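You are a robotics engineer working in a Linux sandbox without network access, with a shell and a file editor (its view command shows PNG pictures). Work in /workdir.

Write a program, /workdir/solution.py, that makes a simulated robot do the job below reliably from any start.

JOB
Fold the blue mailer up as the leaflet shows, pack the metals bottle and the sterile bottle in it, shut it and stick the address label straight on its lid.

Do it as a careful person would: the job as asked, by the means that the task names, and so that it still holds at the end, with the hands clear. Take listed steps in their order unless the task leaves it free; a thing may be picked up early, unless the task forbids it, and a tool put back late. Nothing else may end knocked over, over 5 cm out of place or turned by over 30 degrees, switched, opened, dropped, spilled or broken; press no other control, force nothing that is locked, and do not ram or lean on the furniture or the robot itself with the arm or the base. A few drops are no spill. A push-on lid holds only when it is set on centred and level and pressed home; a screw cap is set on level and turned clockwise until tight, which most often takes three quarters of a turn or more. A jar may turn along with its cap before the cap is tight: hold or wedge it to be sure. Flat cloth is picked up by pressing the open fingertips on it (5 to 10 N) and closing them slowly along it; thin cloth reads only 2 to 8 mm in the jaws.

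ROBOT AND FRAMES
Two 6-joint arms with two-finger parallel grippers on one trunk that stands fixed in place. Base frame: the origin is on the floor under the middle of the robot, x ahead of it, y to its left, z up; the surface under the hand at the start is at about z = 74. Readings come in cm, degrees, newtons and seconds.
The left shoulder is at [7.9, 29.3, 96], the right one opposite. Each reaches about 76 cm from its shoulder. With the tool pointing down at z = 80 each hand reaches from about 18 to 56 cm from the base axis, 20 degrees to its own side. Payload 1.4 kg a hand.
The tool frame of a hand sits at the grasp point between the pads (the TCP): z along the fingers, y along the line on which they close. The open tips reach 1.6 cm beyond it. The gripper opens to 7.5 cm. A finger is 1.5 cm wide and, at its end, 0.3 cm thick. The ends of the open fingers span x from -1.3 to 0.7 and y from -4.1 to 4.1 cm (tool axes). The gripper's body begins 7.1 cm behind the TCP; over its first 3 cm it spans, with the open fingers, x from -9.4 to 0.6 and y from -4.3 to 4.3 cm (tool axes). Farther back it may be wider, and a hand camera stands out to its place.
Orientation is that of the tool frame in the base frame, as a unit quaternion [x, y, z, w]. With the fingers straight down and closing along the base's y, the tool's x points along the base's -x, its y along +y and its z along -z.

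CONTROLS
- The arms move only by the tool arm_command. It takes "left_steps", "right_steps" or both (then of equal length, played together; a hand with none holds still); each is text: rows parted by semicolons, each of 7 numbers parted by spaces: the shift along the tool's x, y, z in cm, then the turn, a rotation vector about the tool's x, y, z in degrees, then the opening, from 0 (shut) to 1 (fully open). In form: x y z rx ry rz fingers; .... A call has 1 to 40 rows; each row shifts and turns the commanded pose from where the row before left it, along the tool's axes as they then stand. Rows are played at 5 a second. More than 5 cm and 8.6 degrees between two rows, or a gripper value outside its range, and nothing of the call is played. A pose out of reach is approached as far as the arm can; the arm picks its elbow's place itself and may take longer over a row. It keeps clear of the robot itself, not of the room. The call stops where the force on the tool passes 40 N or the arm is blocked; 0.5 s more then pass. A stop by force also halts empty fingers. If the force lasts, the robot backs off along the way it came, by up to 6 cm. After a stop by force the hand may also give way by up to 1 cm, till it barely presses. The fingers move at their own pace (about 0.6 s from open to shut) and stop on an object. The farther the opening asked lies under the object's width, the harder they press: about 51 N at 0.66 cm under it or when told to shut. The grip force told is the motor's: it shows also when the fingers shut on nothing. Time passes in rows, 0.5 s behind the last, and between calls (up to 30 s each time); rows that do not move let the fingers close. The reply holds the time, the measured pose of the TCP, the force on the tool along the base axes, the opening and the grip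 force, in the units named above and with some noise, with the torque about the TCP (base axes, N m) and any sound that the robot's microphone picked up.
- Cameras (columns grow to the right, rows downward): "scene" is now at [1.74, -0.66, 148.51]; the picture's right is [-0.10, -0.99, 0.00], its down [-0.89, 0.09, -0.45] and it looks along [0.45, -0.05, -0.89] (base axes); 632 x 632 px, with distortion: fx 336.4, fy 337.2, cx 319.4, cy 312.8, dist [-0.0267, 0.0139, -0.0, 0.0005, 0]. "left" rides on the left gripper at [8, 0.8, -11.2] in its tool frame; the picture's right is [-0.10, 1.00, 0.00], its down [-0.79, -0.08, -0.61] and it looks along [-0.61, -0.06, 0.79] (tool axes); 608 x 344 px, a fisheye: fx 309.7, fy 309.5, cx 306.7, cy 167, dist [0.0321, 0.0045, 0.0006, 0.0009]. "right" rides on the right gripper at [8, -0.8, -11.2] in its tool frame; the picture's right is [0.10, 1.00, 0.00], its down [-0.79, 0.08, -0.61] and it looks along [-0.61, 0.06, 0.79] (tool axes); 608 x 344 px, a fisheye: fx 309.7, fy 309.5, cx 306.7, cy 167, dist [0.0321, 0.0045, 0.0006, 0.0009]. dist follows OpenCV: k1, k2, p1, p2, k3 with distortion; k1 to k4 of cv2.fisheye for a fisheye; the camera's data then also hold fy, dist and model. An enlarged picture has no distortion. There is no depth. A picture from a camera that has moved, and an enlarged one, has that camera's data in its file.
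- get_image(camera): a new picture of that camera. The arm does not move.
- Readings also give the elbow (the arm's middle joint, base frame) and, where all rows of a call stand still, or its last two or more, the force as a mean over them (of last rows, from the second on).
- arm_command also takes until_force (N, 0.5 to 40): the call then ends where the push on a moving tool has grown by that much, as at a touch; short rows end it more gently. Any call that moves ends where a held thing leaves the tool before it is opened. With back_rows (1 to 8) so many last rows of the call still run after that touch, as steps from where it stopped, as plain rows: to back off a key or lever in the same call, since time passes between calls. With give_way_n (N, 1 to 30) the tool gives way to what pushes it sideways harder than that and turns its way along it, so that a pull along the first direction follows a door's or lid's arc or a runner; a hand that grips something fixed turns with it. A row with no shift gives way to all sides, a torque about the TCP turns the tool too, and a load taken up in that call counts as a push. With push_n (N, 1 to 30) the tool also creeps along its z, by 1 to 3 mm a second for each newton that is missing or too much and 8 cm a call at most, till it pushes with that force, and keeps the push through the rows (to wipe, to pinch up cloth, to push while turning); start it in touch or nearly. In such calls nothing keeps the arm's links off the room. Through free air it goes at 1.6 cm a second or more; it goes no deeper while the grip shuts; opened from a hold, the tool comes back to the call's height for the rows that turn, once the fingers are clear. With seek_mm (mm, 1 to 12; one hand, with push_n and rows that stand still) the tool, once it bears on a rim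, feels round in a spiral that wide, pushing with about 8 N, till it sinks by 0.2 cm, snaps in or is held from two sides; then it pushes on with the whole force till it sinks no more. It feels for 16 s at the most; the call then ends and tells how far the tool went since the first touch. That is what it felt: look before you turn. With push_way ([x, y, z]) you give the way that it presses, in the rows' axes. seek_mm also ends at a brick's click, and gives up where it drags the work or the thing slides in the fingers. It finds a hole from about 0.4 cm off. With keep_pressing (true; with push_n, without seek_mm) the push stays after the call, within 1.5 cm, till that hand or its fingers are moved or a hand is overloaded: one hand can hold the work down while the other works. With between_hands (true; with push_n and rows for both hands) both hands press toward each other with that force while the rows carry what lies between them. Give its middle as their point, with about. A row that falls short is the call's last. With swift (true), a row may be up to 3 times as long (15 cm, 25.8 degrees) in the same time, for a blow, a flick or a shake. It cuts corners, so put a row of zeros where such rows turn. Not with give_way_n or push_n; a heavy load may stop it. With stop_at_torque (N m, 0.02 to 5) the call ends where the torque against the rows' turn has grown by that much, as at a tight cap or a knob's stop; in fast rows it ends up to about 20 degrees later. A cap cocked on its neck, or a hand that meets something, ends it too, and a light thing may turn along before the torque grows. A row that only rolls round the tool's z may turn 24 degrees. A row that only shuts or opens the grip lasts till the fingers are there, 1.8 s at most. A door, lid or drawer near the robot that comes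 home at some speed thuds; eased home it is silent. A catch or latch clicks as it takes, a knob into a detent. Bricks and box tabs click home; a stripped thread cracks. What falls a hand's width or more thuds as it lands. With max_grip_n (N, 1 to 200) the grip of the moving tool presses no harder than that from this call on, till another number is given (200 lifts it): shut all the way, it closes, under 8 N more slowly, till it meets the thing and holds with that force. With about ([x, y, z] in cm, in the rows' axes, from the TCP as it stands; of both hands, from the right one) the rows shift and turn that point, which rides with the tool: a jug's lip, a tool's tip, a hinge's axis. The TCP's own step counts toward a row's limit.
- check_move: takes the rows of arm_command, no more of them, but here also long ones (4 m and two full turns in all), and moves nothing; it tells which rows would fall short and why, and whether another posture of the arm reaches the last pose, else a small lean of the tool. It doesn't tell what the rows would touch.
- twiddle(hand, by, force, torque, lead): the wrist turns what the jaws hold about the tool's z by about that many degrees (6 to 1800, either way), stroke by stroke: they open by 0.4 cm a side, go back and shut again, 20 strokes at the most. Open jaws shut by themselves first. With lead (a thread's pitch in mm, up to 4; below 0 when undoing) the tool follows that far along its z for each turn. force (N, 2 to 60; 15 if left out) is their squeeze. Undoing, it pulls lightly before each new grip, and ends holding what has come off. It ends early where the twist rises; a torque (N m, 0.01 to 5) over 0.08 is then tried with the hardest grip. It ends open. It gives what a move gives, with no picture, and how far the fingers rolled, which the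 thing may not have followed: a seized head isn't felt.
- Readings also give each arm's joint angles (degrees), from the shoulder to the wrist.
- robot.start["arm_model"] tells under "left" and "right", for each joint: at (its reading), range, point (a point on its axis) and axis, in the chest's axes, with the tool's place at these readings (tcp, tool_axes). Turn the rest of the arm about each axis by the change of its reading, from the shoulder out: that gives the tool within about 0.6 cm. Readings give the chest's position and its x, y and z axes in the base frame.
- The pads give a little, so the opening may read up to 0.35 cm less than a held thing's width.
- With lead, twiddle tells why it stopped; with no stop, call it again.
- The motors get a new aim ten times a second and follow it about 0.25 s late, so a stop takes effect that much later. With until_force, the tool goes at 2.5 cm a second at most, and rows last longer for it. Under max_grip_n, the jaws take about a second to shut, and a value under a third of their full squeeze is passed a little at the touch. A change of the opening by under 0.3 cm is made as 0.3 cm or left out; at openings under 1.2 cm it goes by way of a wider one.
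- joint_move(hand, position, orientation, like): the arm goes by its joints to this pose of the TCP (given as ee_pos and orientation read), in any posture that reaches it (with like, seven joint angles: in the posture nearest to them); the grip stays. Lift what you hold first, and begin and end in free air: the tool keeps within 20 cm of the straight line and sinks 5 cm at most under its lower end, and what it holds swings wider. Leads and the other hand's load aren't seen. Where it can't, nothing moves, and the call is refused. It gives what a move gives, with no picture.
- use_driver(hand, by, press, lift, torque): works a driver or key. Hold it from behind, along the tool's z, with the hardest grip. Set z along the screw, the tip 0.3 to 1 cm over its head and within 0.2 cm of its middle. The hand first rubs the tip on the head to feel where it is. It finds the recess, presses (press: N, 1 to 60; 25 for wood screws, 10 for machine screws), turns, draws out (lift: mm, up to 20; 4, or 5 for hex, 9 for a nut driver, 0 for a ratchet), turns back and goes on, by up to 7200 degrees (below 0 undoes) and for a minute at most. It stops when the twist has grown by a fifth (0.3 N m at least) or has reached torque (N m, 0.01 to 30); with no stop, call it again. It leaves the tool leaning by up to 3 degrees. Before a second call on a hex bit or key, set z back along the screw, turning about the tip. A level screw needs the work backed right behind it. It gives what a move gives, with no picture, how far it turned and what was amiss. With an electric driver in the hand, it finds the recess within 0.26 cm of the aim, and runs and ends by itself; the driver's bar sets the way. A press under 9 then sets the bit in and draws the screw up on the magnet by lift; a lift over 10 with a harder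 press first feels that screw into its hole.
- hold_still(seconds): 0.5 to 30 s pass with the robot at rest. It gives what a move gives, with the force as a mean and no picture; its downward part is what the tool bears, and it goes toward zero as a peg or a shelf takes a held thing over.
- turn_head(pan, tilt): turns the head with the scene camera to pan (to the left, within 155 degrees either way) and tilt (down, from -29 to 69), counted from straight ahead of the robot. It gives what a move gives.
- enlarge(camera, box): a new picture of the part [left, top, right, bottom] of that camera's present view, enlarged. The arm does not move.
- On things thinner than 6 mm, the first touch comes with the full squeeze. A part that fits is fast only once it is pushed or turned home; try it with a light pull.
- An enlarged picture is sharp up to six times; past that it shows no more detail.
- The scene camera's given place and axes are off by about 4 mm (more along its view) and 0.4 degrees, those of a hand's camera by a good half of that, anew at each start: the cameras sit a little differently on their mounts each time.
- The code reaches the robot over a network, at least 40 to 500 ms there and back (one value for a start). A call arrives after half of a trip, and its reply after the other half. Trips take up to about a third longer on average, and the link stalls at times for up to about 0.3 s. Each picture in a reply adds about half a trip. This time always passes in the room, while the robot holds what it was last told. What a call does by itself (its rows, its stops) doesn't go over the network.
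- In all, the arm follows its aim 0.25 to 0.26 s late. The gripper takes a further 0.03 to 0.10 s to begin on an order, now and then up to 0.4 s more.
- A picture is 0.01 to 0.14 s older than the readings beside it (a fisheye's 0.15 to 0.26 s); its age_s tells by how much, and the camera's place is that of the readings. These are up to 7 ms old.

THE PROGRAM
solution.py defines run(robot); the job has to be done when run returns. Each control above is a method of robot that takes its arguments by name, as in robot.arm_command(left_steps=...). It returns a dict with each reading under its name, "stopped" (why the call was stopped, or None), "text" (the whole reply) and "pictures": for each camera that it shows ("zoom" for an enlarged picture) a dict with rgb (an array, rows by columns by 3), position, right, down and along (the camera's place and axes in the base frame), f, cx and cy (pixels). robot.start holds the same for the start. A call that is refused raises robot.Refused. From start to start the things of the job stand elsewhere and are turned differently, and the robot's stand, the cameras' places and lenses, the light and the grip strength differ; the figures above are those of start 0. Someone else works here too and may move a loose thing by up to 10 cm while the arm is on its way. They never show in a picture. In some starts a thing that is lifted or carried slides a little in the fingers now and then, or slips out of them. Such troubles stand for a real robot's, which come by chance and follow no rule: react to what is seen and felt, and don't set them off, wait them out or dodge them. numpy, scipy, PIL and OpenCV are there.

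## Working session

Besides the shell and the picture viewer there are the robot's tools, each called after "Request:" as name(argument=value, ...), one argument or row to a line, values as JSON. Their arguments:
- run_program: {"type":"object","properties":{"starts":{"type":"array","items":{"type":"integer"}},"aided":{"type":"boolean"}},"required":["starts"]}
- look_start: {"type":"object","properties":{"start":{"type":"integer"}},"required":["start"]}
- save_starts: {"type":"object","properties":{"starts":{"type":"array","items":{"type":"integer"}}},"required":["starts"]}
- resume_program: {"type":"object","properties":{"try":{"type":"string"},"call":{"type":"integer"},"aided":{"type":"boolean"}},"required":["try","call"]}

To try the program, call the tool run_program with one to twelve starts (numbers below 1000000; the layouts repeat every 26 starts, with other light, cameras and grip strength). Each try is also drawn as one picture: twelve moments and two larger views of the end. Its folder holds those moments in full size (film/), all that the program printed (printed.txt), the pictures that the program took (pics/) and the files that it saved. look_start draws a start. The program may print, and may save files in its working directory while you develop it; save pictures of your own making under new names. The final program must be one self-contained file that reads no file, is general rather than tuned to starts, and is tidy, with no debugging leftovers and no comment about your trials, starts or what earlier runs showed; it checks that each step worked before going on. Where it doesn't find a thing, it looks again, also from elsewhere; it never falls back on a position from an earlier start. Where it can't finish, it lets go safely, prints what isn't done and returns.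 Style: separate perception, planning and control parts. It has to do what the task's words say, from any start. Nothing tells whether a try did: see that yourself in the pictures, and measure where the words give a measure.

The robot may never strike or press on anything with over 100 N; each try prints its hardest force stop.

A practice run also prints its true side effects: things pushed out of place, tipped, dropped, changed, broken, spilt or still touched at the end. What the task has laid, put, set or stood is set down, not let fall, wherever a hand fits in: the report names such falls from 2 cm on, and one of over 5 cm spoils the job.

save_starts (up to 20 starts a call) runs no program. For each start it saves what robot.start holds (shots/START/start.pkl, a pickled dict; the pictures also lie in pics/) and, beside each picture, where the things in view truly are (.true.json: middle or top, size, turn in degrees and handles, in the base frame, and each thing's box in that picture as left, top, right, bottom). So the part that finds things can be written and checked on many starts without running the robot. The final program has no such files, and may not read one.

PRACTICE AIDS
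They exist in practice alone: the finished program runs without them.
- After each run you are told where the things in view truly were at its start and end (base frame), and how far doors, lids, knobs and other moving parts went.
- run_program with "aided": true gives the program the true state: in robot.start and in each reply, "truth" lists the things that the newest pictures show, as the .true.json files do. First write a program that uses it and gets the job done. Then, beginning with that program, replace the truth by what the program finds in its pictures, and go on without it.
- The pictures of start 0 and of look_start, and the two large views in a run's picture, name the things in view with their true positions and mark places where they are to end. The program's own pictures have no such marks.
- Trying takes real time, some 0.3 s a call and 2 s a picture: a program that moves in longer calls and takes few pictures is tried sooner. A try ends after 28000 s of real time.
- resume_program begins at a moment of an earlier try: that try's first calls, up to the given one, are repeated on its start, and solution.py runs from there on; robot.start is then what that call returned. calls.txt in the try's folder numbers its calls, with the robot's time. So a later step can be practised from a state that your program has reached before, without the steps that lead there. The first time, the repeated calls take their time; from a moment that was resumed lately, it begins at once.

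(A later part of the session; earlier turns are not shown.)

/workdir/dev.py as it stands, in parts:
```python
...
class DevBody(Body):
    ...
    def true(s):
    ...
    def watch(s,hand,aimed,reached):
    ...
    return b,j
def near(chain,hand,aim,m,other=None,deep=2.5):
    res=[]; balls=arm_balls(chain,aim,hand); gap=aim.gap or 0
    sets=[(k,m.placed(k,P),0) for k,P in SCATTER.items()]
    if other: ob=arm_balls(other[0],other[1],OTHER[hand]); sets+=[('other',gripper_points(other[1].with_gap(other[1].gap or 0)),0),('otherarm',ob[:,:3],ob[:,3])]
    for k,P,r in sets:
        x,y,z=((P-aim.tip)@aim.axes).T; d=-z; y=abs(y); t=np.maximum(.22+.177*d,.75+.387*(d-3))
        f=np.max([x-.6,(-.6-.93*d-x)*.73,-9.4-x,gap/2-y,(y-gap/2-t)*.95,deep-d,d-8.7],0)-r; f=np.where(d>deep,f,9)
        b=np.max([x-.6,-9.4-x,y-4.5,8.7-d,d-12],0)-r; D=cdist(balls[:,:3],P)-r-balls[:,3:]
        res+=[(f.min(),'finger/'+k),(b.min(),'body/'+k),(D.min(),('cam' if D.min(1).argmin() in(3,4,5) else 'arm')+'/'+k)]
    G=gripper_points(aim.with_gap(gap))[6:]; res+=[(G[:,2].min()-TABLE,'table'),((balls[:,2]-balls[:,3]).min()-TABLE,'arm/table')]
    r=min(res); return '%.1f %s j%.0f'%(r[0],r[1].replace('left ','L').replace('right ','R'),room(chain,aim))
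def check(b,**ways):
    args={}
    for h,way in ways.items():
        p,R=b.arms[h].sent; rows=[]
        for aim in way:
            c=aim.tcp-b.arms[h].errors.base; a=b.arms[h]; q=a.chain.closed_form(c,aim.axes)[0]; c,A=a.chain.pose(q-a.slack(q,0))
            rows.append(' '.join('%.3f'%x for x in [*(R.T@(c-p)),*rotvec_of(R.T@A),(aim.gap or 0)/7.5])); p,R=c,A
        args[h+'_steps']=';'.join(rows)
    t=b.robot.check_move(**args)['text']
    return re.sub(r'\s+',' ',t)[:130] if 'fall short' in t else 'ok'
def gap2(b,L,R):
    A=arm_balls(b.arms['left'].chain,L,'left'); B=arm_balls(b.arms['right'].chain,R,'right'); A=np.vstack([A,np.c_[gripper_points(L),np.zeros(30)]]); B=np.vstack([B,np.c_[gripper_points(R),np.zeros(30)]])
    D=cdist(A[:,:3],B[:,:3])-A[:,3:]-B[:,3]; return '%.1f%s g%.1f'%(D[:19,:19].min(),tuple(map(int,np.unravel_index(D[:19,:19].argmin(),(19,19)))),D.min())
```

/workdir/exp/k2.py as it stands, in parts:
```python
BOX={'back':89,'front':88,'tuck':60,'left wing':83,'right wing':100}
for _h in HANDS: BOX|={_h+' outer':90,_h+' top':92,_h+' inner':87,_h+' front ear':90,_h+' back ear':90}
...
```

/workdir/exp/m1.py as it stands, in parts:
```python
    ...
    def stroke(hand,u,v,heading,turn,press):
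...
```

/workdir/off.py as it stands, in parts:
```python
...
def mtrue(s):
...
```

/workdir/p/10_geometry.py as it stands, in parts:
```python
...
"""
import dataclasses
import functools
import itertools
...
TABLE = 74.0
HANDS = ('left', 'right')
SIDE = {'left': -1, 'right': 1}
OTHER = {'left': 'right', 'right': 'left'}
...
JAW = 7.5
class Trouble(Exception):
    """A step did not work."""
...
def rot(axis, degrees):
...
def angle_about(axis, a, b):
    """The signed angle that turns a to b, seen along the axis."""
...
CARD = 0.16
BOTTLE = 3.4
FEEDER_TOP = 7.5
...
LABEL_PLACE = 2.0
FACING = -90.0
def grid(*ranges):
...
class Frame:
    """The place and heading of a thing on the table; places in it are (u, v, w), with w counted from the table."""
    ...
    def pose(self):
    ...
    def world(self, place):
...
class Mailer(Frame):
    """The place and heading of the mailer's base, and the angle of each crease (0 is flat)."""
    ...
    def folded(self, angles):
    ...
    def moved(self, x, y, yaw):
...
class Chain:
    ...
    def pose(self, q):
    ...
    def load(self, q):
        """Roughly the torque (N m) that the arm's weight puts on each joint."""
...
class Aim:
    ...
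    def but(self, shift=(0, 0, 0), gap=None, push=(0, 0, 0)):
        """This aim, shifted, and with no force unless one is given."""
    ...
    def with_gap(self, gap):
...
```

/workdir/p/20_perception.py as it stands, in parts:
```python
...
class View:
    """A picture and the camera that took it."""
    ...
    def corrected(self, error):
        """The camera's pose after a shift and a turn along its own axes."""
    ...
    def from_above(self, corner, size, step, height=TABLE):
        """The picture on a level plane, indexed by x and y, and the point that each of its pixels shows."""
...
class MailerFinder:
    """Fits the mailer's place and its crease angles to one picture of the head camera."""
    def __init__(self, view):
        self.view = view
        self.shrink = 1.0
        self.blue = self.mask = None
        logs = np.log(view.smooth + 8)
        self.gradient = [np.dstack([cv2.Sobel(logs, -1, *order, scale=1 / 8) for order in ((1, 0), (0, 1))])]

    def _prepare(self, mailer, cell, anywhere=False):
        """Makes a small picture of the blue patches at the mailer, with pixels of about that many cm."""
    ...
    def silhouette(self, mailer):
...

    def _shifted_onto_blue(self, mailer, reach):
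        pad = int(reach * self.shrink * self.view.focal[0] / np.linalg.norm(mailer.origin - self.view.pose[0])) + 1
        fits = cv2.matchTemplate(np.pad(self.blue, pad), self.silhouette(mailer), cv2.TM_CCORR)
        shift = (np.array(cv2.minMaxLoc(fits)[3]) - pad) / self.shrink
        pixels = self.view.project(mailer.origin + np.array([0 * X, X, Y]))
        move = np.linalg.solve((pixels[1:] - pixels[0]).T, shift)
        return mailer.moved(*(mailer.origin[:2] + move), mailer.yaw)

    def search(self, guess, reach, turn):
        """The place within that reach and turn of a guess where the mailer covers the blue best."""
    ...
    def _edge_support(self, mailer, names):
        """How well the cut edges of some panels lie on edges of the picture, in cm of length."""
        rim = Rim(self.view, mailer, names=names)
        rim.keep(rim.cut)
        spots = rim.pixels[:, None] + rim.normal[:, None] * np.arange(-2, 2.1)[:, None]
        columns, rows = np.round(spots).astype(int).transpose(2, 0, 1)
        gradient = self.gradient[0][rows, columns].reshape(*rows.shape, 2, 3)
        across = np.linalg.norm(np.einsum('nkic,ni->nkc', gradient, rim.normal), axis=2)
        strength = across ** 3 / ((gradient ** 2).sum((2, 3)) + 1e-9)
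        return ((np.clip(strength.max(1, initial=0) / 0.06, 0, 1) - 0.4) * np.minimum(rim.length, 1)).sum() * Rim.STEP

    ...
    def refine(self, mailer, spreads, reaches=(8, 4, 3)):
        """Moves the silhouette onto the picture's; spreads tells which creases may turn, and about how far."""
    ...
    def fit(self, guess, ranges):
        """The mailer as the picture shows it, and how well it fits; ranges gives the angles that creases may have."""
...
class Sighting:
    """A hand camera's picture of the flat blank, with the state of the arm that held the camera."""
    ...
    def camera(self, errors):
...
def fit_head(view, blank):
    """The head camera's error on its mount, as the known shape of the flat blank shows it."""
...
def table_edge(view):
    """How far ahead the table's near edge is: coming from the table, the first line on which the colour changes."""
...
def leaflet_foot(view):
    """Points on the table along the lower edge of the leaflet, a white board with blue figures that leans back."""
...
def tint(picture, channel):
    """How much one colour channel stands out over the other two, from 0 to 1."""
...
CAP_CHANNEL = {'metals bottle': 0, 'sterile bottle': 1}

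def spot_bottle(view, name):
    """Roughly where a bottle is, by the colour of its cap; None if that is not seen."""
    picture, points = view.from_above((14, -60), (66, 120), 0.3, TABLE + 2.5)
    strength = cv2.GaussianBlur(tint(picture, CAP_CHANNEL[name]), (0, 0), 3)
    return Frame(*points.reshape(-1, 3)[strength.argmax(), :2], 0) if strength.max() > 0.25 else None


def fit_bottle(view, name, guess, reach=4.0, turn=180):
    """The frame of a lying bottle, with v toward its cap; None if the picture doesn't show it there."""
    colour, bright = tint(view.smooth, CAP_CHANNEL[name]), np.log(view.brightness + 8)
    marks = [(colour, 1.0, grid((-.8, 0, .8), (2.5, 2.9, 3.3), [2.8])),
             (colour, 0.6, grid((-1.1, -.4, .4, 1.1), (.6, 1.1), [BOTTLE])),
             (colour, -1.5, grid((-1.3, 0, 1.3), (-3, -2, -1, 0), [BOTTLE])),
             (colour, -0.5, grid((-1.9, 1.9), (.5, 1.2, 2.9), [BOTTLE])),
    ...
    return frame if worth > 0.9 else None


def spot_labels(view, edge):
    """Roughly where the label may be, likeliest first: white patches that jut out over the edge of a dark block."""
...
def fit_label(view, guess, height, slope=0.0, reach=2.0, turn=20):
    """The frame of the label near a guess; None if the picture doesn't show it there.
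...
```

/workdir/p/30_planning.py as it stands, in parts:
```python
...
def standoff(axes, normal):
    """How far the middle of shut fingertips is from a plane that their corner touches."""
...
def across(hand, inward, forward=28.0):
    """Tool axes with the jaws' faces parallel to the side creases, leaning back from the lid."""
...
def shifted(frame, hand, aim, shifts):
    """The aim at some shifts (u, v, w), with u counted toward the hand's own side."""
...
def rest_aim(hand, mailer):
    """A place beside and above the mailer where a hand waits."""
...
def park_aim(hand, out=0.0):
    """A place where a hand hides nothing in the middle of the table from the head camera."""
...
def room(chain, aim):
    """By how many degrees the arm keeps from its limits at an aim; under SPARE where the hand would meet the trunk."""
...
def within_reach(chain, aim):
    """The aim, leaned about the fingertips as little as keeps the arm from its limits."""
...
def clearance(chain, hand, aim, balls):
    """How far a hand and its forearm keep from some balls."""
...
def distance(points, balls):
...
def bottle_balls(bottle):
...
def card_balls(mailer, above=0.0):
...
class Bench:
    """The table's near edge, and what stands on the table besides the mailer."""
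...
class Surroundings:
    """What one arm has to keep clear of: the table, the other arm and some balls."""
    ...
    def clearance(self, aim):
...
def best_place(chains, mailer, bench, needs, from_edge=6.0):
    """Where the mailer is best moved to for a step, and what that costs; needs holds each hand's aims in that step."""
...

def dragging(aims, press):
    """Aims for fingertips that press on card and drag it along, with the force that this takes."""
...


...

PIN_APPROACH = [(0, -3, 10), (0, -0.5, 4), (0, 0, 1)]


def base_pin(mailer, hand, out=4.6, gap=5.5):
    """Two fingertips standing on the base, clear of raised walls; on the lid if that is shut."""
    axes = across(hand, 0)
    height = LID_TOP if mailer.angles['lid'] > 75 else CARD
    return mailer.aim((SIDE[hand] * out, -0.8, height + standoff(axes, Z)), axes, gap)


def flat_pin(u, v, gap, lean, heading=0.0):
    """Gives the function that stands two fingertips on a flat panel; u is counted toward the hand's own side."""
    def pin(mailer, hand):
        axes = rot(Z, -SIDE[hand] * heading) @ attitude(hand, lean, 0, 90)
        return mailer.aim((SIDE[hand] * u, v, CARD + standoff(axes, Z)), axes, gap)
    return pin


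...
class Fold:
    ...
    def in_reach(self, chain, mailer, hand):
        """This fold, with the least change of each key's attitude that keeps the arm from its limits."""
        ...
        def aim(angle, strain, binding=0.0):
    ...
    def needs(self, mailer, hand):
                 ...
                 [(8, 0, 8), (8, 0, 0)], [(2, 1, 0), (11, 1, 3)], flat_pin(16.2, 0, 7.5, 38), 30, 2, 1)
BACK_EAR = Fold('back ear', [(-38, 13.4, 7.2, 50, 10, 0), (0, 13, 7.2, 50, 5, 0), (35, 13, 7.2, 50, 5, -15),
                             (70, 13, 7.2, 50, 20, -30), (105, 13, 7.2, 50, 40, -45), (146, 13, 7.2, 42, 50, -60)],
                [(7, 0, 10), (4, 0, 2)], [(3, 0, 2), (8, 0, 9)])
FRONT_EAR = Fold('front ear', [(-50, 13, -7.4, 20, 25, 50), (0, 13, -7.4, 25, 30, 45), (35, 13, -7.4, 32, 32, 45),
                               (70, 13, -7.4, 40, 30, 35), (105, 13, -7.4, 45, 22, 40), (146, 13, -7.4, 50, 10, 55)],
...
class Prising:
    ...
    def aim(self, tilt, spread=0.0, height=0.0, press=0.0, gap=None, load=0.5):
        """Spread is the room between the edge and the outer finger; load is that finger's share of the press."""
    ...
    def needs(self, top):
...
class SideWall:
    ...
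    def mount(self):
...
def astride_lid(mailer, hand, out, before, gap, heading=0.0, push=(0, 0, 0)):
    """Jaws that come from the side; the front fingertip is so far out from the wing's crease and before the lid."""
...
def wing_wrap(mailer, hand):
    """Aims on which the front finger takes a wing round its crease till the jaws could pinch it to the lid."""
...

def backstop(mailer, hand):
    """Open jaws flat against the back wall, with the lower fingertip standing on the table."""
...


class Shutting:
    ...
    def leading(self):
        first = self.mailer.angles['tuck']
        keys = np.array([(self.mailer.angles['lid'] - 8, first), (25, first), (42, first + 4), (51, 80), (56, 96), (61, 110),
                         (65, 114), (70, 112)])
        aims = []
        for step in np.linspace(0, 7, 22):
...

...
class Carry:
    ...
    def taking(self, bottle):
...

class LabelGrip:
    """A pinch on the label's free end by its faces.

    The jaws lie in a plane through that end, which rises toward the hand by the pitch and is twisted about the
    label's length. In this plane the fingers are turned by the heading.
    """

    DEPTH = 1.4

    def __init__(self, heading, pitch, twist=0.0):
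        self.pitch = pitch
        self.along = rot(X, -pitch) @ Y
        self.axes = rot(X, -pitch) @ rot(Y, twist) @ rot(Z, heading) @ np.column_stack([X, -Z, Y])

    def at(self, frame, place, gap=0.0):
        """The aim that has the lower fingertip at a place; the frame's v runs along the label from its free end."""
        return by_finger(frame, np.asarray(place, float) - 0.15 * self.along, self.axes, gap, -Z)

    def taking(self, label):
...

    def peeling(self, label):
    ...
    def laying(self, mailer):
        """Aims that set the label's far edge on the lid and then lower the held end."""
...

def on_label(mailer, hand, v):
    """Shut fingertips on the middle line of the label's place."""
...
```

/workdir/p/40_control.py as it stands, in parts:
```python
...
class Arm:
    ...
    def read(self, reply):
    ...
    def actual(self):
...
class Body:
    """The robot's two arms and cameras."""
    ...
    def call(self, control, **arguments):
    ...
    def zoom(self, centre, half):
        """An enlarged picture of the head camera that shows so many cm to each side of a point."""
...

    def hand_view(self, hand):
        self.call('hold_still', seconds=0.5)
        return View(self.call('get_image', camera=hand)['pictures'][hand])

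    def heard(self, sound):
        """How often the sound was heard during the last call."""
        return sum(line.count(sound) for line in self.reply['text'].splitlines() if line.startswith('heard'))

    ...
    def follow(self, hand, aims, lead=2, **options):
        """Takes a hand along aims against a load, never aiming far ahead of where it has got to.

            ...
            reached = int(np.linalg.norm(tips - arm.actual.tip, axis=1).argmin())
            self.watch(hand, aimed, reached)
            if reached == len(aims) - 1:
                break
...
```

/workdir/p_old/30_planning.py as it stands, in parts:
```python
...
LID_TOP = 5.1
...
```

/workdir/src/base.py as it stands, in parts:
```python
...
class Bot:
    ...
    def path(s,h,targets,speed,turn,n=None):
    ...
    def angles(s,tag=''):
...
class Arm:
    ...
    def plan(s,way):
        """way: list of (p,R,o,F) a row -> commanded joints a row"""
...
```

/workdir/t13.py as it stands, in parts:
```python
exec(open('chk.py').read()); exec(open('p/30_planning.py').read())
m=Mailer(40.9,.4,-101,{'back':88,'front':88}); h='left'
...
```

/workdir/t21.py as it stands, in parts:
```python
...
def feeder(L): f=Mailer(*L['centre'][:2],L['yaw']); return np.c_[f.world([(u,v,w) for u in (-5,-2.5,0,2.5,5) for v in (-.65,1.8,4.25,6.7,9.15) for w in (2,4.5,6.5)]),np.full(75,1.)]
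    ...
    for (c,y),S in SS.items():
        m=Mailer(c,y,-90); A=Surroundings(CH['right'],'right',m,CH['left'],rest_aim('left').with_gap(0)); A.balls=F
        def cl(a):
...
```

View /workdir/start0/pics/000_scene.png

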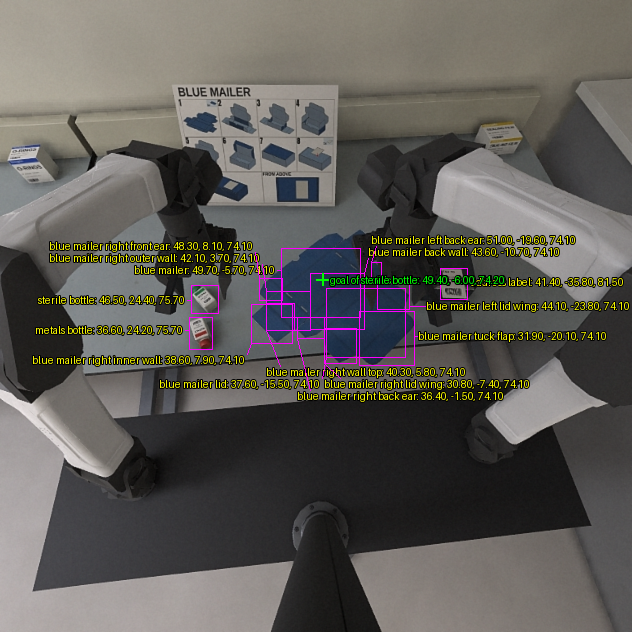

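```bash
cd /workdir && cat t18.py | head -30; cat > t23.py <<'E'
exec(open('off.py').read())
import json
def things(s):
    T={}
    for f in glob.glob(f'shots/{s}/pics/*.true.json'):
        for t in json.load(open(f))['things']: T[t['name']]=t
    return T
for s in range(26):
    T=things(s); m=mtrue(s)
    print(s,m.pose.round(),*[(k[:3],np.round(T[k]['centre'][:2]).tolist(),round(T[k]['yaw'])) if k in T else None for k in ('address label','metals bottle','sterile bottle')])
E
python3 t23.py
```

```text
exec(open('off.py').read())
def things(s):
    T={}
    for f in glob.glob(f'shots/{s}/pics/*.true.json'):
        for t in json.load(open(f))['things']: T[t['name']]=t
    return T
def lax(p,h,flip=1):
    # label frame: v toward the feeder; right hand from the right (+u)
    return rot(X,-p)@rot(Z,h)@np.column_stack([X*flip,-Z*flip,Y]) 
if __name__=='__main__':
  print(np.linalg.det(lax(0,0)))
  for s in range(26):
    T=things(s); L=T.get('address label')
    if not L: print(s,'none'); continue
    f=Mailer(*L['centre'][:2],L['yaw']); out=[]
    for flip in (1,-1):
      for h in (-30,0,30,60):
        ok=[p for p in range(10,71,10) if room(CH['right'],f.aim((0,-2.6,7.5),lax(p,h,flip),3))>=8]
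        out.append('%d-%d'%(ok[0],ok[-1]) if ok else '  -  ')
    print('%2d'%s,L['centre'][:2],L['yaw'],*out,sep='\t')
  for c in (37.5,41.5):
    f=Mailer(c,0,-90); out=[]
    for flip in (1,-1):
      for h in (-30,0,30,60):
        ok=[p for p in range(10,71,10) if room(CH['right'],f.aim((2,-2.6,6),lax(p,h,flip),3))>=8]
        out.append('%d-%d'%(ok[0],ok[-1]) if ok else '  -  ')
    print(c,*out,sep='\t')
0 [ 50.  -6. 129.] ('add', [41.0, -36.0], -98) ('met', [37.0, 24.0], 110) ('ste', [46.0, 24.0], -51)
1 [  46.   -7. -111.] ('add', [58.0, -35.0], -103) ('met', [53.0, 22.0], -35) ('ste', [63.0, 16.0], -4)
2 [ 39. -14. -94.] ('add', [55.0, -37.0], -125) ('met', [41.0, 20.0], -75) ('ste', [55.0, 21.0], -139)
3 [46. -5. 95.] ('add', [33.0, -33.0], -109) ('met', [33.0, 21.0], -41) ('ste', [43.0, 32.0], 148)
4 [ 49.  -1. -63.] ('add', [36.0, -36.0], -75) ('met', [40.0, 32.0], -50) ('ste', [61.0, 32.0], -68)
5 [ 44. -10.  21.] ('add', [42.0, -39.0], -121) ('met', [63.0, 7.0], 6) ('ste', [50.0, 18.0], 141)
6 [ 39.  12. -99.] ('add', [45.0, -31.0], -58) ('met', [44.0, 32.0], -60) ('ste', [55.0, 30.0], -34)
7 [  38.   18. -117.] ('add', [61.0, -19.0], -125) ('met', [38.0, 41.0], 1) ('ste', [58.0, 35.0], -59)
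8 [ 42.  -6. -69.] ('add', [50.0, -34.0], -73) ('met', [66.0, 29.0], -113) ('ste', [62.0, 20.0], -172)
9 [ 50.  -3. 109.] ('add', [49.0, -30.0], -120) ('met', [53.0, 36.0], 3) ('ste', [49.0, 25.0], -111)
10 [  46.    3. -151.] ('add', [58.0, -40.0], -97) ('met', [56.0, 29.0], 78) ('ste', [42.0, 27.0], -163)
11 [  49.   23. -150.] ('add', [52.0, -17.0], -126) ('met', [44.0, 42.0], -173) ('ste', [62.0, 44.0], 169)
12 [ 34.  -9. -50.] ('add', [38.0, -36.0], -71) ('met', [47.0, 21.0], -152) ('ste', [37.0, 41.0], 29)
13 [  38.   -8. -113.] ('add', [42.0, -37.0], -80) ('met', [53.0, 18.0], 162) ('ste', [41.0, 20.0], 123)
14 [  42.   -9. -119.] ('add', [39.0, -33.0], -119) ('met', [45.0, 21.0], 153) ('ste', [32.0, 18.0], -93)
15 [  38.   13. -179.] ('add', [52.0, -21.0], -101) ('met', [36.0, 39.0], 75) ('ste', [27.0, 32.0], -173)
16 [  37.   11. -104.] ('add', [55.0, -24.0], -58) ('met', [42.0, 41.0], 14) ('ste', [57.0, 33.0], 84)
17 [ 36.  -3. -99.] ('add', [35.0, -46.0], -128) ('met', [50.0, 18.0], -4) ('ste', [27.0, 30.0], -86)
18 [ 46.  16. 164.] ('add', [57.0, -28.0], -70) ('met', [37.0, 40.0], -112) ('ste', [48.0, 42.0], -139)
19 [ 37.   1. -90.] ('add', [53.0, -33.0], -94) ('met', [43.0, 26.0], -17) ('ste', [50.0, 15.0], -167)
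20 [ 37.   6. -92.] ('add', [40.0, -43.0], -75) ('met', [35.0, 36.0], 122) ('ste', [55.0, 32.0], -4)
21 [  44.   -6. -120.] ('add', [60.0, -36.0], -54) ('met', [53.0, 25.0], 52) ('ste', [58.0, 11.0], -153)
22 [ 43.   8. -20.] ('add', [48.0, -23.0], -72) ('met', [45.0, 45.0], -160) ('ste', [55.0, 44.0], 169)
23 [ 43.   3. 126.] ('add', [49.0, -34.0], -73) ('met', [56.0, 31.0], -27) ('ste', [55.0, 41.0], 83)
24 [  50.    6. -130.] ('add', [64.0, -25.0], -96) ('met', [49.0, 29.0], 84) ('ste', [57.0, 40.0], -76)
25 [ 42.   2. -36.] ('add', [46.0, -24.0], -123) ('met', [38.0, 40.0], -14) ('ste', [50.0, 32.0], 79)
```

```bash
cd /workdir && cp p/50_job.py p_old/50_job_v1.py && cp dev.py p_old/dev_v1.py && python3 - <<'E'
import re
s=open('p/30_planning.py').read()

old=s[s.index('PIN_APPROACH = '):s.index('def flat_pin')]
new='''PIN_APPROACH = [(0, -3, 10), (0, -0.5, 4), (0, 0, 1)]


def base_pin(mailer, hand, out=4.6, gap=5.5, lean=0.0):
    """Fingertips standing on the base, clear of raised walls; on the lid if that is shut."""
    axes = across(hand, lean)
    height = LID_TOP if mailer.angles['lid'] > 75 else CARD
    return mailer.aim((SIDE[hand] * out, -0.8, height + standoff(axes, Z)), axes, gap)


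def sliding_stroke(path):
    """Aims with which a fingertip of each hand, pressed on the base, takes the mailer along a path."""
    return {hand: [base_pin(pose, hand, 6.0, 0, 13) for pose in path] for hand in HANDS}


'''
s=s.replace(old,new)

old=s[s.index('class LabelGrip:'):s.index('    def at(self, frame, place, gap=0.0):')]
new='''class LabelGrip:
    """A pinch on the label's free end by its faces, with the hand's camera on its outer side.

    The jaws lie in a plane through that end, which rises toward the hand by the pitch and is twisted about the
    label's length. In this plane the fingers are turned by the heading.
    """

    DEPTH = 1.4

    def __init__(self, hand, heading, pitch, twist=0.0):
        side = SIDE[hand]
        self.hand, self.heading, self.pitch = hand, heading, pitch
        self.along = rot(X, -pitch) @ Y
        self.axes = (rot(X, -pitch) @ rot(Y, side * twist) @ rot(Z, side * heading)
                     @ np.column_stack([side * X, -side * Z, Y]))

'''
s=s.replace(old,new)
s=s.replace('''def on_label(mailer, hand, v):''','''def label_grip(chain, hand, label):
    """The plainest grip with which a hand can take the label off its feeder."""
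    def cost(angles):
        grip = LabelGrip(hand, *angles)
        aims = grip.taking(label)[:2] + grip.peeling(label)[-1:]
        strain = max(0, 10 - min(room(chain, aim) for aim in aims))
        return strain ** 2 + np.linalg.norm((np.array(angles) - (-10, 35, 0)) * (1, 0.6, 1.5))

    return LabelGrip(hand, *min(grid(range(-40, 31, 5), range(15, 61, 5), range(-20, 31, 5)), key=cost))


def laying_needs(mailer, grip):
    other = OTHER[grip.hand]
    return {grip.hand: grip.laying(mailer)[::3], other: [on_label(mailer, other, v) for v in (3.2, -3.2)]}


def on_label(mailer, hand, v):''')
open('p/30_planning.py','w').write(s)
E
cat > t24.py <<'E'
exec(open('t18.py').read().split('def lax')[0]); exec(open('dev.py').read().split('def near')[1].split('def check')[0].join(['def near','']))
exec('def gap2'+open('dev.py').read().split('def gap2')[1].replace("b.arms['left'].chain","CH['left']").replace("b.arms['right'].chain","CH['right']"))
for s in range(26):
    T=things(s); L=T['address label']; f=Frame(*L['centre'][:2],L['yaw']); t0=time.time(); g=label_grip(CH['right'],'right',f)
    tw=angle_about(g.along,X,g.axes[:,0]*0+np.cross(g.along,-g.axes[:,1]))
    B=Bench(); B.feeder=f; B.edge=25
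    print(s,f.pose.round(),g.heading,g.pitch,round(tw),[round(room(CH['right'],a)) for a in g.taking(f)[:2]+g.peeling(f)],'%.1fs'%(time.time()-t0),end=' | ')
    m=Mailer(40,0,-90,{'lid':90,'back':90,'front':90,'tuck':90})
    for p in (22,16):
        pl,c=best_place(CH,m,B,laying_needs(m,LabelGrip('right',g.heading,p))); print(pl.pose[:2],round(c,1),end=' ')
    print()
BOX={'back':89,'front':88,'tuck':60,'left wing':95,'right wing':95}
for h in HANDS: BOX|={h+' outer':90,h+' top':92,h+' inner':87,h+' front ear':90,h+' back ear':90}
for x,y,yaw in ((40,0,-90),(36,8,-80),(46,-8,-100),(48,15,-90)):
    m=Mailer(x,y,yaw,BOX); S=sliding_stroke([m]); print([near(CH[h],h,S[h][0],m) for h in HANDS],gap2(None,S['left'][0],S['right'][0]))
E
python3 t24.py
```

```text
0 [ 41. -36. -98.] -15.0 40.0 0 [11, 17, 16, 24, 30] 1.4s | [40.  0.] 0.0 [40.  0.] 0.0 
1 [  58.  -35. -103.] -10.0 35.0 0 [43, 42, 42, 41, 40] 1.3s | [40.  0.] 0.0 [40.  0.] 0.0 
2 [  55.  -37. -125.] -10.0 35.0 0 [41, 43, 43, 44, 45] 1.3s | [40.  0.] 0.0 [40.  0.] 0.0 
3 [  33.  -33. -109.] -30.0 60.0 5 [8, 19, 18, 29, 35] 1.3s | [40.  0.] 0.0 [40.  0.] 0.0 
4 [ 36. -36. -75.] -15.0 60.0 10 [9, 16, 17, 27, 28] 1.3s | [40.  0.] 0.0 [40.  0.] 0.0 
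5 [  42.  -39. -121.] -10.0 35.0 0 [20, 26, 26, 32, 37] 1.3s | [40.  0.] 0.0 [40.  0.] 0.0 
6 [ 45. -31. -58.] -15.0 40.0 5 [8, 11, 11, 13, 14] 1.3s | [40.  0.] 0.0 [40.  0.] 0.0 
7 [  61.  -19. -125.] -10.0 30.0 0 [28, 23, 24, 16, 9] 1.3s | [40.  0.] 0.0 [40.  0.] 0.0 
8 [ 50. -34. -73.] -10.0 35.0 0 [15, 16, 16, 17, 18] 1.3s | [40.  0.] 0.0 [40.  0.] 0.0 
9 [  49.  -30. -120.] -10.0 35.0 0 [37, 39, 39, 40, 41] 1.4s | [40.  0.] 0.0 [40.  0.] 0.0 
10 [ 58. -40. -97.] -10.0 35.0 0 [32, 31, 31, 31, 31] 1.3s | [40.  0.] 0.0 [40.  0.] 0.0 
11 [  52.  -17. -126.] -10.0 35.0 0 [32, 33, 33, 33, 33] 1.3s | [40.  0.] 0.0 [40.  0.] 0.0 
12 [ 38. -36. -71.] -10.0 55.0 5 [8, 12, 12, 14, 15] 1.3s | [40.  0.] 0.0 [40.  0.] 0.0 
13 [ 42. -37. -80.] -10.0 50.0 0 [10, 16, 16, 18, 18] 1.3s | [40.  0.] 0.0 [40.  0.] 0.0 
14 [  39.  -33. -119.] -10.0 35.0 0 [10, 18, 17, 31, 36] 1.3s | [40.  0.] 0.0 [40.  0.] 0.0 
15 [  52.  -21. -101.] -10.0 35.0 0 [44, 46, 46, 47, 48] 1.3s | [40.  0.] 0.0 [40.  0.] 0.0 
16 [ 55. -24. -58.] -10.0 35.0 0 [12, 14, 14, 15, 15] 1.3s | [40.  0.] 0.0 [40.  0.] 0.0 
17 [  35.  -46. -128.] -10.0 35.0 0 [9, 10, 11, 20, 25] 1.3s | [40.  0.] 0.0 [40.  0.] 0.0 
18 [ 57. -28. -70.] -10.0 35.0 0 [20, 20, 20, 21, 21] 1.3s | [40.  0.] 0.0 [40.  0.] 0.0 
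19 [ 53. -33. -94.] -10.0 35.0 0 [30, 37, 36, 36, 36] 1.3s | [40.  0.] 0.0 [40.  0.] 0.0 
20 [ 40. -43. -75.] -20.0 45.0 10 [9, 14, 14, 16, 18] 1.3s | [40.  0.] 0.0 [40.  0.] 0.0 
21 [ 60. -36. -54.] -10.0 15.0 0 [10, 12, 12, 13, 14] 1.3s | [40.  0.] 0.0 [40.  0.] 0.0 
22 [ 48. -23. -72.] -10.0 35.0 0 [15, 22, 22, 29, 29] 1.3s | [38.  0.] 4.4 [38.  0.] 4.4 
23 [ 49. -34. -73.] -10.0 35.0 0 [14, 16, 16, 17, 17] 1.4s | [40.  0.] 0.0 [40.  0.] 0.0 
24 [ 64. -25. -96.] -10.0 35.0 0 [45, 44, 44, 43, 42] 1.3s | [40.  0.] 0.0 [40.  0.] 0.0 
25 [  46.  -24. -123.] -10.0 35.0 0 [33, 34, 34, 35, 35] 1.3s | [40.  0.] 0.0 [40.  0.] 0.0 
['-1.3 body/Lwing j26', '-1.3 body/Rwing j26'] 7.3(7, 7) g6.6
['-1.3 body/Lwing j5', '-1.3 body/Rwing j16'] 6.9(7, 7) g6.6
['-1.3 body/Lwing j56', '-1.3 body/Rwing j45'] 8.1(7, 7) g6.6
['-1.3 body/Lwing j56', '-1.3 body/Rwing j43'] 8.8(7, 7) g6.6
```

```bash
cd /workdir && python3 - <<'E'
s=open('p/30_planning.py').read()
old=s[s.index('def sliding_stroke'):s.index('def flat_pin')]
new='''def sliding_stroke(path):
    """Aims with which fingertips, pressed on the base, take the mailer along a path."""
    angles = path[0].angles
    between_wings = angles['lid'] < 75 and max(angles['left wing'], angles['right wing']) > 30
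    if between_wings:
        hand = 'left' if path[-1].origin[1] > 0 else 'right'
        return {hand: [base_pin(pose.moved(*pose.origin[:2], path[0].yaw), hand, 0, 0) for pose in path]}
    return {hand: [base_pin(pose, hand, 6.0, 0, 13) for pose in path] for hand in HANDS}


'''
s=s.replace(old,new)
s=s.replace('''def dragging(aims, press):''','''def in_the_way(chains, bottle, card, needs):
    """Whether a bottle is too near to some points of card, or to the aims that the hands need."""
    balls = bottle_balls(bottle)
    return distance(card, balls) < 1.0 or any(clearance(chains[hand], hand, aim, balls) < 1.5
                                              for hand, aims in needs.items() for aim in aims)


def dragging(aims, press):''')
open('p/30_planning.py','w').write(s)

s=open('p/20_perception.py').read()
old=s[s.index('def spot_bottle'):s.index('def fit_bottle')]
new='''def spot_bottles(view, name):
    """Roughly where a bottle may be, likeliest first: patches that have the colour of its cap."""
    picture, points = view.from_above((14, -60), (66, 120), 0.3, TABLE + 2.5)
    strength = cv2.GaussianBlur(tint(picture, CAP_CHANNEL[name]), (0, 0), 3)
    while strength.max() > 0.2:
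        point = points.reshape(-1, 3)[strength.argmax()]
        yield Frame(*point[:2], 0)
        strength[np.linalg.norm(points - point, axis=2) < 6] = 0


'''
s=s.replace(old,new)
s=s.replace('''    def _shifted_onto_blue(self''','''    def stray(self, mailer):
        """The share of the blue that lies well outside the mailer; hands that hide some of it add nothing."""
        self._prepare(mailer, 0.3)
        return (self.blue * (1 - cv2.dilate(self.silhouette(mailer), np.ones((9, 9))))).sum() / max(1.0, self.blue.sum())

    def _shifted_onto_blue(self''')
s=s.replace('''        self.blue = self.mask = None
        logs = np.log(view.smooth + 8)
        self.gradient = [np.dstack([cv2.Sobel(logs, -1, *order, scale=1 / 8) for order in ((1, 0), (0, 1))])]''','''        self.blue = None
        logs = np.log(view.smooth + 8)
        self.gradient = np.dstack([cv2.Sobel(logs, -1, *order, scale=1 / 8) for order in ((1, 0), (0, 1))])''').replace('self.gradient[0][rows','self.gradient[rows')
open('p/20_perception.py','w').write(s)

s=open('p/40_control.py').read()
s=s.replace('''            self.watch(hand, aimed, reached)
''','')
s=s.replace('''    def hand_view(self, hand):
        self.call('hold_still', seconds=0.5)
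        return View(self.call('get_image', camera=hand)['pictures'][hand])
''','''    def hand_view(self, hand):
        """A picture of a hand's camera, placed where the arm's errors say that it truly is."""
        self.call('hold_still', seconds=0.5)
        view, arm = View(self.call('get_image', camera=hand)['pictures'][hand]), self.arms[hand]
        view.pose = Sighting(view, arm).camera(arm.errors)
        return view
''')
open('p/40_control.py','w').write(s)
E
cat > p/45_scene.py <<'E'


class Scene:
    """What the cameras have told of the mailer and of the things round it."""

    def __init__(self, body):
        self.body, self.mailer, self.bench = body, Mailer(42, 0, FACING), Bench()

    def close_up(self):
        cloud = self.mailer.cloud()
        return self.body.zoom((cloud.min(0) + cloud.max(0)) / 2, 27)

    def look(self, ranges=None, guesses=({},)):
        """Brings the mailer up to date; ranges gives the angles that creases may have, and guesses their likely ones."""
        finder = MailerFinder(self.close_up())
        self.mailer, overlap = max((finder.fit(self.mailer.folded(angles), ranges or {}) for angles in guesses),
                                   key=lambda fit: fit[1])
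        return overlap

    def check_unmoved(self):
        if MailerFinder(self.close_up()).stray(self.mailer) > 0.1:
            raise Trouble('the mailer is no longer where it was')

    def find_mailer(self, view):
        self.mailer = MailerFinder(view).search(self.mailer, 35, 180)
        return self.look() > 0.85

    def find_furniture(self, view):
        self.bench.edge = table_edge(view)
        self.bench.leaflet = np.vstack([self.bench.leaflet, leaflet_foot(view)])

    def find_bottle(self, view, name):
        for guess in itertools.islice(spot_bottles(view, name), 3):
            bottle = fit_bottle(self.body.zoom(guess.origin, 12), name, guess)
            if bottle:
                self.bench.bottles[name] = bottle
                return True
        return False

    def find_label(self, view):
        for guess in itertools.islice(spot_labels(view, self.bench.edge), 3):
            label = fit_label(self.body.zoom(guess.world((0, 0, FEEDER_TOP)), 12), guess, FEEDER_TOP)
            if label:
                self.bench.feeder = label
                return True
        return False

    def calibrate_head(self):
        view = self.close_up()
        self.body.head_error = fit_head(view, self.mailer)
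        view.pose = view.corrected(self.body.head_error)
        self.mailer = MailerFinder(view).refine(self.mailer, {})
E
cat > p/48_hands.py <<'E'


class Hands:
    """The moves that the job is made of. Each begins and ends in free air, unless it takes hold of something."""

    def __init__(self, body, scene):
        self.body, self.scene, self.arms = body, scene, body.arms

    # ---- Free air ----

    def travel(self, hand, aim, carrying=None, grip=Body.FULL_GRIP):
        """A move round whatever is in the way; carrying names a bottle that is in the hand."""
        arm, other = self.arms[hand], self.arms[OTHER[hand]]
        balls = np.vstack([card_balls(self.scene.mailer, 0.6), self.scene.bench.balls(carrying)])
        aim = within_reach(arm.chain, aim.with_gap(arm.aim.gap) if aim.gap is None else aim)
        route, _ = Surroundings(arm.chain, hand, other.chain, other.aim, balls).route(arm.aim.but(), aim, 4.5 if carrying else 2.5)
        self.body.move({hand: route}, speed=2 if carrying else 3.5, turn=5 if carrying else 7.5, grip=grip, free=not carrying)

    def go(self, aims):
        for hand, aim in aims.items():
            if np.linalg.norm(self.arms[hand].aim.tip - aim.tip) > 3:
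                self.travel(hand, aim)

    def rest(self, hands=HANDS):
        self.go({hand: rest_aim(hand, self.scene.mailer) for hand in hands})

    def park(self, out=0.0):
        self.go({hand: park_aim(hand, out) for hand in HANDS})

    def withdraw(self):
        """Lets go and backs off along the fingers, after a move that went wrong."""
        for hand, arm in self.arms.items():
            if arm.aim.tip[2] < TABLE + 16:
                aim = arm.actual.but(gap=min(JAW, arm.gap + 1.5))
                with contextlib.suppress(Trouble):
                    self.body.move({hand: aim}, rows=4)
                    self.body.move({hand: aim.but(3 * Z - 4 * aim.axes[:, 2])}, speed=1)

    # ---- Pressing and sliding ----

    def press(self, aims, force):
        """Stands fingertips, which are just over their aims, on the card and keeps them pressing."""
        self.body.move({hand: [aim, aim.but(push=-force * Z)] for hand, aim in aims.items()}, speed=0.5)
        for _ in range(2):
            self.body.move({hand: self.arms[hand].actual.but(gap=aim.gap, push=-force * Z) for hand, aim in aims.items()}, rows=2)

    def pin(self, aims, force, approach=PIN_APPROACH):
        """Holds the mailer down at each hand's aim; approach gives the shifts that lead there."""
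        ways = {hand: shifted(self.scene.mailer, hand, aim, approach) for hand, aim in aims.items()}
        for hand, way in ways.items():
            self.travel(hand, way[0])
        self.scene.check_unmoved()
        self.body.move({hand: way[1:] for hand, way in ways.items()}, free=True)
        self.press(aims, force)

    def unpin(self, hands, approach=PIN_APPROACH):
        self.body.move({hand: shifted(self.scene.mailer, hand, self.arms[hand].aim, [(0, 0, 0), *approach[::-1]]) for hand in hands})

    def slide(self, stroke, force):
        """Drags the mailer along with fingertips that press on it."""
        self.pin({hand: aims[0] for hand, aims in stroke.items()}, force)
        lifts = {hand: (self.arms[hand].aim.tip - aims[0].tip) * Z for hand, aims in stroke.items()}
        self.body.move({hand: dragging([aim.but(lifts[hand]) for aim in aims], force) for hand, aims in stroke.items()}, rows=3)
        self.body.move({hand: [self.arms[hand].actual.but(gap=0, push=-force * Z), self.arms[hand].actual.but(Z, gap=0)]
                        for hand in stroke}, speed=0.5)

    def touch_off(self, hand, aim, height=0.0):
        """How much too high the fingertips are read, as felt on a surface of that height under an aim."""
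        low = aim.but(Z * (TABLE + height + standoff(aim.axes, Z) - aim.tip[2]))
        self.travel(hand, low.but(6 * Z))
        self.body.move({hand: low.but(1.2 * Z)}, free=True)
        self.body.move({hand: [low, low.but(-0.4 * Z, push=-3 * Z)]}, speed=0.4)
        excess = self.arms[hand].actual.tip[2] - low.tip[2]
        self.body.move({hand: low.but((excess + 1) * Z)}, speed=0.4)
        return excess

    # ---- Folding ----

    def prise(self, plan, top):
        """Lifts the edge of a flat flap by tilting the hand so far."""
        hand, move, press = plan.hand, self.body.move, plan.press
        snug, rest = plan.span - 0.9, 0.45 * top
        self.travel(hand, plan.aim(-1, 0.6, 8))
        self.scene.check_unmoved()
        move({hand: plan.aim(-1, 0.6, 1)}, free=True)
        move({hand: [plan.aim(-1, 0.6), plan.aim(-1, 0.6, 0, 8, None, 0.4)]}, speed=0.3)
        pinching = ([plan.aim(-1, 0, 0, 8, snug, 0.4)] * 3
                    + [plan.aim(-1, 0, 0, force, snug, 3 / force) for force in np.linspace(8, press, 4)])
        tilting = ([plan.aim(-1, -0.3, 0, press, plan.shut, 3 / press)] * 2
                   + [plan.aim(tilt, -0.3, 0, press, plan.shut, max(0, 0.1 - tilt / 20)) for tilt in range(1, top + 1, 3)])
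        easing = ([plan.aim(tilt, -0.3, 0, press, plan.shut, 0) for tilt in np.arange(top - 2, rest, -3)]
                  + [plan.aim(rest, -0.3, 0, press / 2, plan.shut, 0)])
        for aims in (pinching, tilting, easing):
            move({hand: aims}, rows=1, grip=plan.grip)
        wide = min(JAW, self.arms[hand].gap + 1.4)
        move({hand: plan.aim(rest, -0.3, 0, 0, wide)}, rows=4)
        move({hand: [plan.aim(rest, -0.3, 2, 0, wide), plan.aim(10, 0, 8, 0, wide)]})

    def push_round(self, fold, hand, excess=0.0):
        """Pushes a panel round its crease; the mailer has to be held."""
        mailer = self.scene.mailer
        before, forth, back, after = fold.in_reach(self.arms[hand].chain, mailer, hand).aims(mailer, hand)
        self.travel(hand, before[0])
        self.body.move({hand: [aim.but(excess * Z) for aim in before[1:]]}, free=True)
        self.body.follow(hand, [aim.but(excess * Z, push=aim.push) for aim in forth], lead=fold.lead, speed=fold.speed)
        self.body.move({hand: back + after}, speed=1.3)

    def raise_side(self, wall):
        """Curls a side wall up and pinches it double; the hand stays astride it, and the mailer has to be held."""
        hand, move, curl, double = wall.hand, self.body.move, wall.curl(), wall.double()
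        outside = curl[0].but(wall.mailer.way(2 * wall.side, 0, 0))
        excess = self.touch_off(hand, outside)
        move({hand: outside.but(excess * Z)}, speed=0.4)
        self.body.follow(hand, [aim.but(excess * Z, push=aim.push) for aim in curl], lead=4, speed=1.2)
        move({hand: double[0]}, rows=8)
        move({hand: double[1:]}, speed=0.65, grip=10)
        move({hand: double[-1].with_gap(0)}, rows=5, grip=7)
        move({hand: wall.mount()}, speed=0.6)

    def lock_side(self, wall):
        """Brings the inner wall of a raised side home and presses its tabs in; gives the number of clicks."""
        hand, other, move, pinch = wall.hand, OTHER[wall.hand], self.body.move, wall.pinch()
        on_top = self.arms[hand].actual.but(gap=self.arms[hand].aim.gap)
        self.travel(other, pinch[0].but(wall.mailer.way(0, -1, 2)))
        move({other: pinch[:4]}, speed=0.7)
        move({hand: shifted(wall.mailer, hand, on_top, [(0.3, 0, 0.6)])}, rows=3)
        move({other: pinch[4:]}, speed=0.5, grip=9)
        move({other: pinch[-1].with_gap(0)}, rows=4, grip=9)
        clicks = 0
        for force in (12, 20, 26, 31):
            if clicks < 2:
                move({hand: on_top.but(push=-force * Z)}, rows=4)
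                clicks += self.body.heard('click')
        move({hand: on_top.but(push=-6 * Z), other: pinch[-1].with_gap(3.6)}, rows=5)
        move({other: self.arms[other].aim.but(-9 * pinch[-1].axes[:, 2])})
        move({hand: shifted(wall.mailer, hand, on_top, [(0, 0, 0.3), (1, 0, 1.5), (7, 0, 5)])})
        return clicks

    def hold_lid(self, hand):
        """Takes the standing lid between the jaws, reaching over a wing that is still flat."""
        mailer = self.scene.mailer
        self.travel(hand, astride_lid(mailer, hand, 8, 3, 6))
        self.scene.check_unmoved()
        self.body.move({hand: astride_lid(mailer, hand, -2.2, 3, 6)}, free=True)
        self.body.move({hand: astride_lid(mailer, hand, -2.2, 0, 0)}, rows=6)

    def let_go_of_lid(self, hand):
        self.body.move({hand: astride_lid(self.scene.mailer, hand, -2.2, 3, 6)}, rows=5)
        self.body.move({hand: astride_lid(self.scene.mailer, hand, 8, 3, 6)})

    def pinch_wing(self, hand):
        """Takes a wing round its crease and holds it to the lid; the mailer has to be held till then."""
        mailer = self.scene.mailer
        aims = wing_wrap(mailer, hand)
        self.travel(hand, shifted(mailer, hand, aims[0], [(6, 1, 1)])[0])
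        self.body.move({hand: aims[0]}, free=True)
        self.body.follow(hand, aims, lead=4, speed=1.2)
        self.body.move({hand: astride_lid(mailer, hand, -2.2, 0.7, 0.8, 5)}, rows=6)

    def let_go_of_wing(self, hand):
        aims = [aim.but(push=aim.push / 2) for aim in wing_wrap(self.scene.mailer, hand)[:-7:-1]]
        self.body.move({hand: aims[0]}, rows=5)
        self.body.move({hand: aims + shifted(self.scene.mailer, hand, aims[-1], [(8, 0, 2)])}, speed=1.2)

    def shut(self, plan):
        hand, other, leading, pressing = plan.hand, OTHER[plan.hand], plan.leading(), plan.pressing()
        self.pin({other: backstop(plan.mailer, other)}, 16, BACKSTOP_APPROACH)
        self.travel(hand, leading[0].but(4 * Z))
        self.body.move({hand: leading[0]}, free=True)
        self.body.follow(hand, leading, lead=2, speed=1)
        for aim in pressing:
            self.body.move({hand: aim}, speed=0.5)
        self.body.move({hand: [pressing[-1].but(), pressing[-1].but(6 * Z)]}, speed=0.5)
        self.unpin([other], BACKSTOP_APPROACH)

    # ---- Bottles ----

    BOTTLE_GRIP = 18

    def carry(self, name, plan):
        """Takes a bottle where the hand's camera sees it, and sets it down at the plan's goal."""
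        hand, move, bottles = plan.hand, self.body.move, self.scene.bench.bottles
        self.travel(hand, plan.taking(bottles[name])[0])
        seen = fit_bottle(self.body.hand_view(hand), name, bottles[name], 3, 20)
        if not seen:
            raise Trouble(f'the {name} is no longer where it was')
        _, over, down = plan.taking(seen)
        move({hand: [over, down]}, speed=1)
        move({hand: down.with_gap(0)}, rows=7, grip=self.BOTTLE_GRIP)
        if not BOTTLE - 0.6 < self.arms[hand].gap < BOTTLE + 0.5:
            raise Trouble(f'the {name} was not gripped')
        setting = plan.setting()
        move({hand: down.but(4.3 * Z, gap=0)}, speed=1, grip=self.BOTTLE_GRIP)
        self.travel(hand, setting[0], name, self.BOTTLE_GRIP)
        move({hand: setting[1:-1]}, speed=1.2, grip=self.BOTTLE_GRIP)
        move({hand: setting[-1].but(push=-2 * Z)}, speed=0.4, grip=self.BOTTLE_GRIP)
        bottles[name] = plan.goal
        loose = self.arms[hand].actual.but(0.1 * Z, gap=BOTTLE + 1.2)
        move({hand: loose}, rows=4)
        move({hand: [loose.but(-5 * loose.axes[:, 2]), loose.but(Z - 11 * loose.axes[:, 2])]}, speed=1.2)

    # ---- Label ----

    def take_label(self, grip):
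        hand, move, bench = grip.hand, self.body.move, self.scene.bench
        self.travel(hand, grip.taking(bench.feeder)[0].but(4 * Z))
        seen = fit_label(self.body.hand_view(hand), bench.feeder, FEEDER_TOP, turn=10)
        if not seen:
            raise Trouble('the label is no longer where it was')
        before, under, closing, held = grip.taking(seen)
        move({hand: before}, free=True)
        move({hand: under}, speed=0.6)
        move({hand: [closing, held]}, rows=5)
        move({hand: grip.peeling(seen)}, speed=0.5)

    def lay_label(self, grip, mailer):
        """Lays the held label on the lid; the other hand holds it there while the fingers come off its glue."""
        hand, other, move, laying = grip.hand, OTHER[grip.hand], self.body.move, grip.laying(mailer)
        move({hand: laying[:2]}, speed=0.6)
        move({hand: laying[2:]}, speed=0.4)
        self.pin({other: on_label(mailer, other, 1.6)}, 14, LABEL_APPROACH)
        loose = grip.at(mailer, (LABEL_PLACE, -2.6, LID_TOP + 0.5), 2.2)
        move({hand: loose}, rows=6)
        move({hand: loose.but(mailer.way(0, -5, 0))}, speed=0.3)
        move({hand: loose.but(mailer.way(0, -5, 6))})

    def rub_label(self, hand):
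        """Presses the label on, place by place, with a hand that already stands on it."""
        for v in (3.2, 0, -1.6, -3.2):
            here, aim = self.arms[hand].aim, on_label(self.scene.mailer, hand, v)
            self.body.move({hand: [here.but(), here.but(1.8 * Z), aim.but(1.8 * Z), aim] + [aim.but(push=-8 * Z)] * 2}, speed=0.6)
        self.unpin([hand], LABEL_APPROACH)
E
python3 - <<'E'
s=open('/workdir/p/30_planning.py').read()
s=s.replace('''def backstop(mailer, hand):''','''BACKSTOP_APPROACH = [(8, 3, 3), (0, 1, 1.2), (0, 0, 1)]


def backstop(mailer, hand):''').replace('''def on_label(mailer, hand, v):''','''LABEL_APPROACH = [(2, 1, 7), (0, 0, 1)]


def on_label(mailer, hand, v):''')
s=s.replace('''        first = self.mailer.angles['tuck']
        keys = np.array([(self.mailer.angles['lid'] - 8, first), (25, first), (42, first + 4), (51, 80), (56, 96), (61, 110),
                         (65, 114), (70, 112)])
''','''        first, start = self.mailer.angles['tuck'], min(45, self.mailer.angles['lid'] - 8)
        keys = np.array([(start, first), (max(start, 25), first), (max(start, 42), first + 4), (51, max(first + 4, 80)),
                         (56, 96), (61, 110), (65, 114), (70, 112)])
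''')
open('/workdir/p/30_planning.py','w').write(s)
s=open('/workdir/p/10_geometry.py').read()
s=s.replace('import dataclasses\n','import contextlib\nimport dataclasses\n')
open('/workdir/p/10_geometry.py','w').write(s)
E
```

```text
(no output)
```

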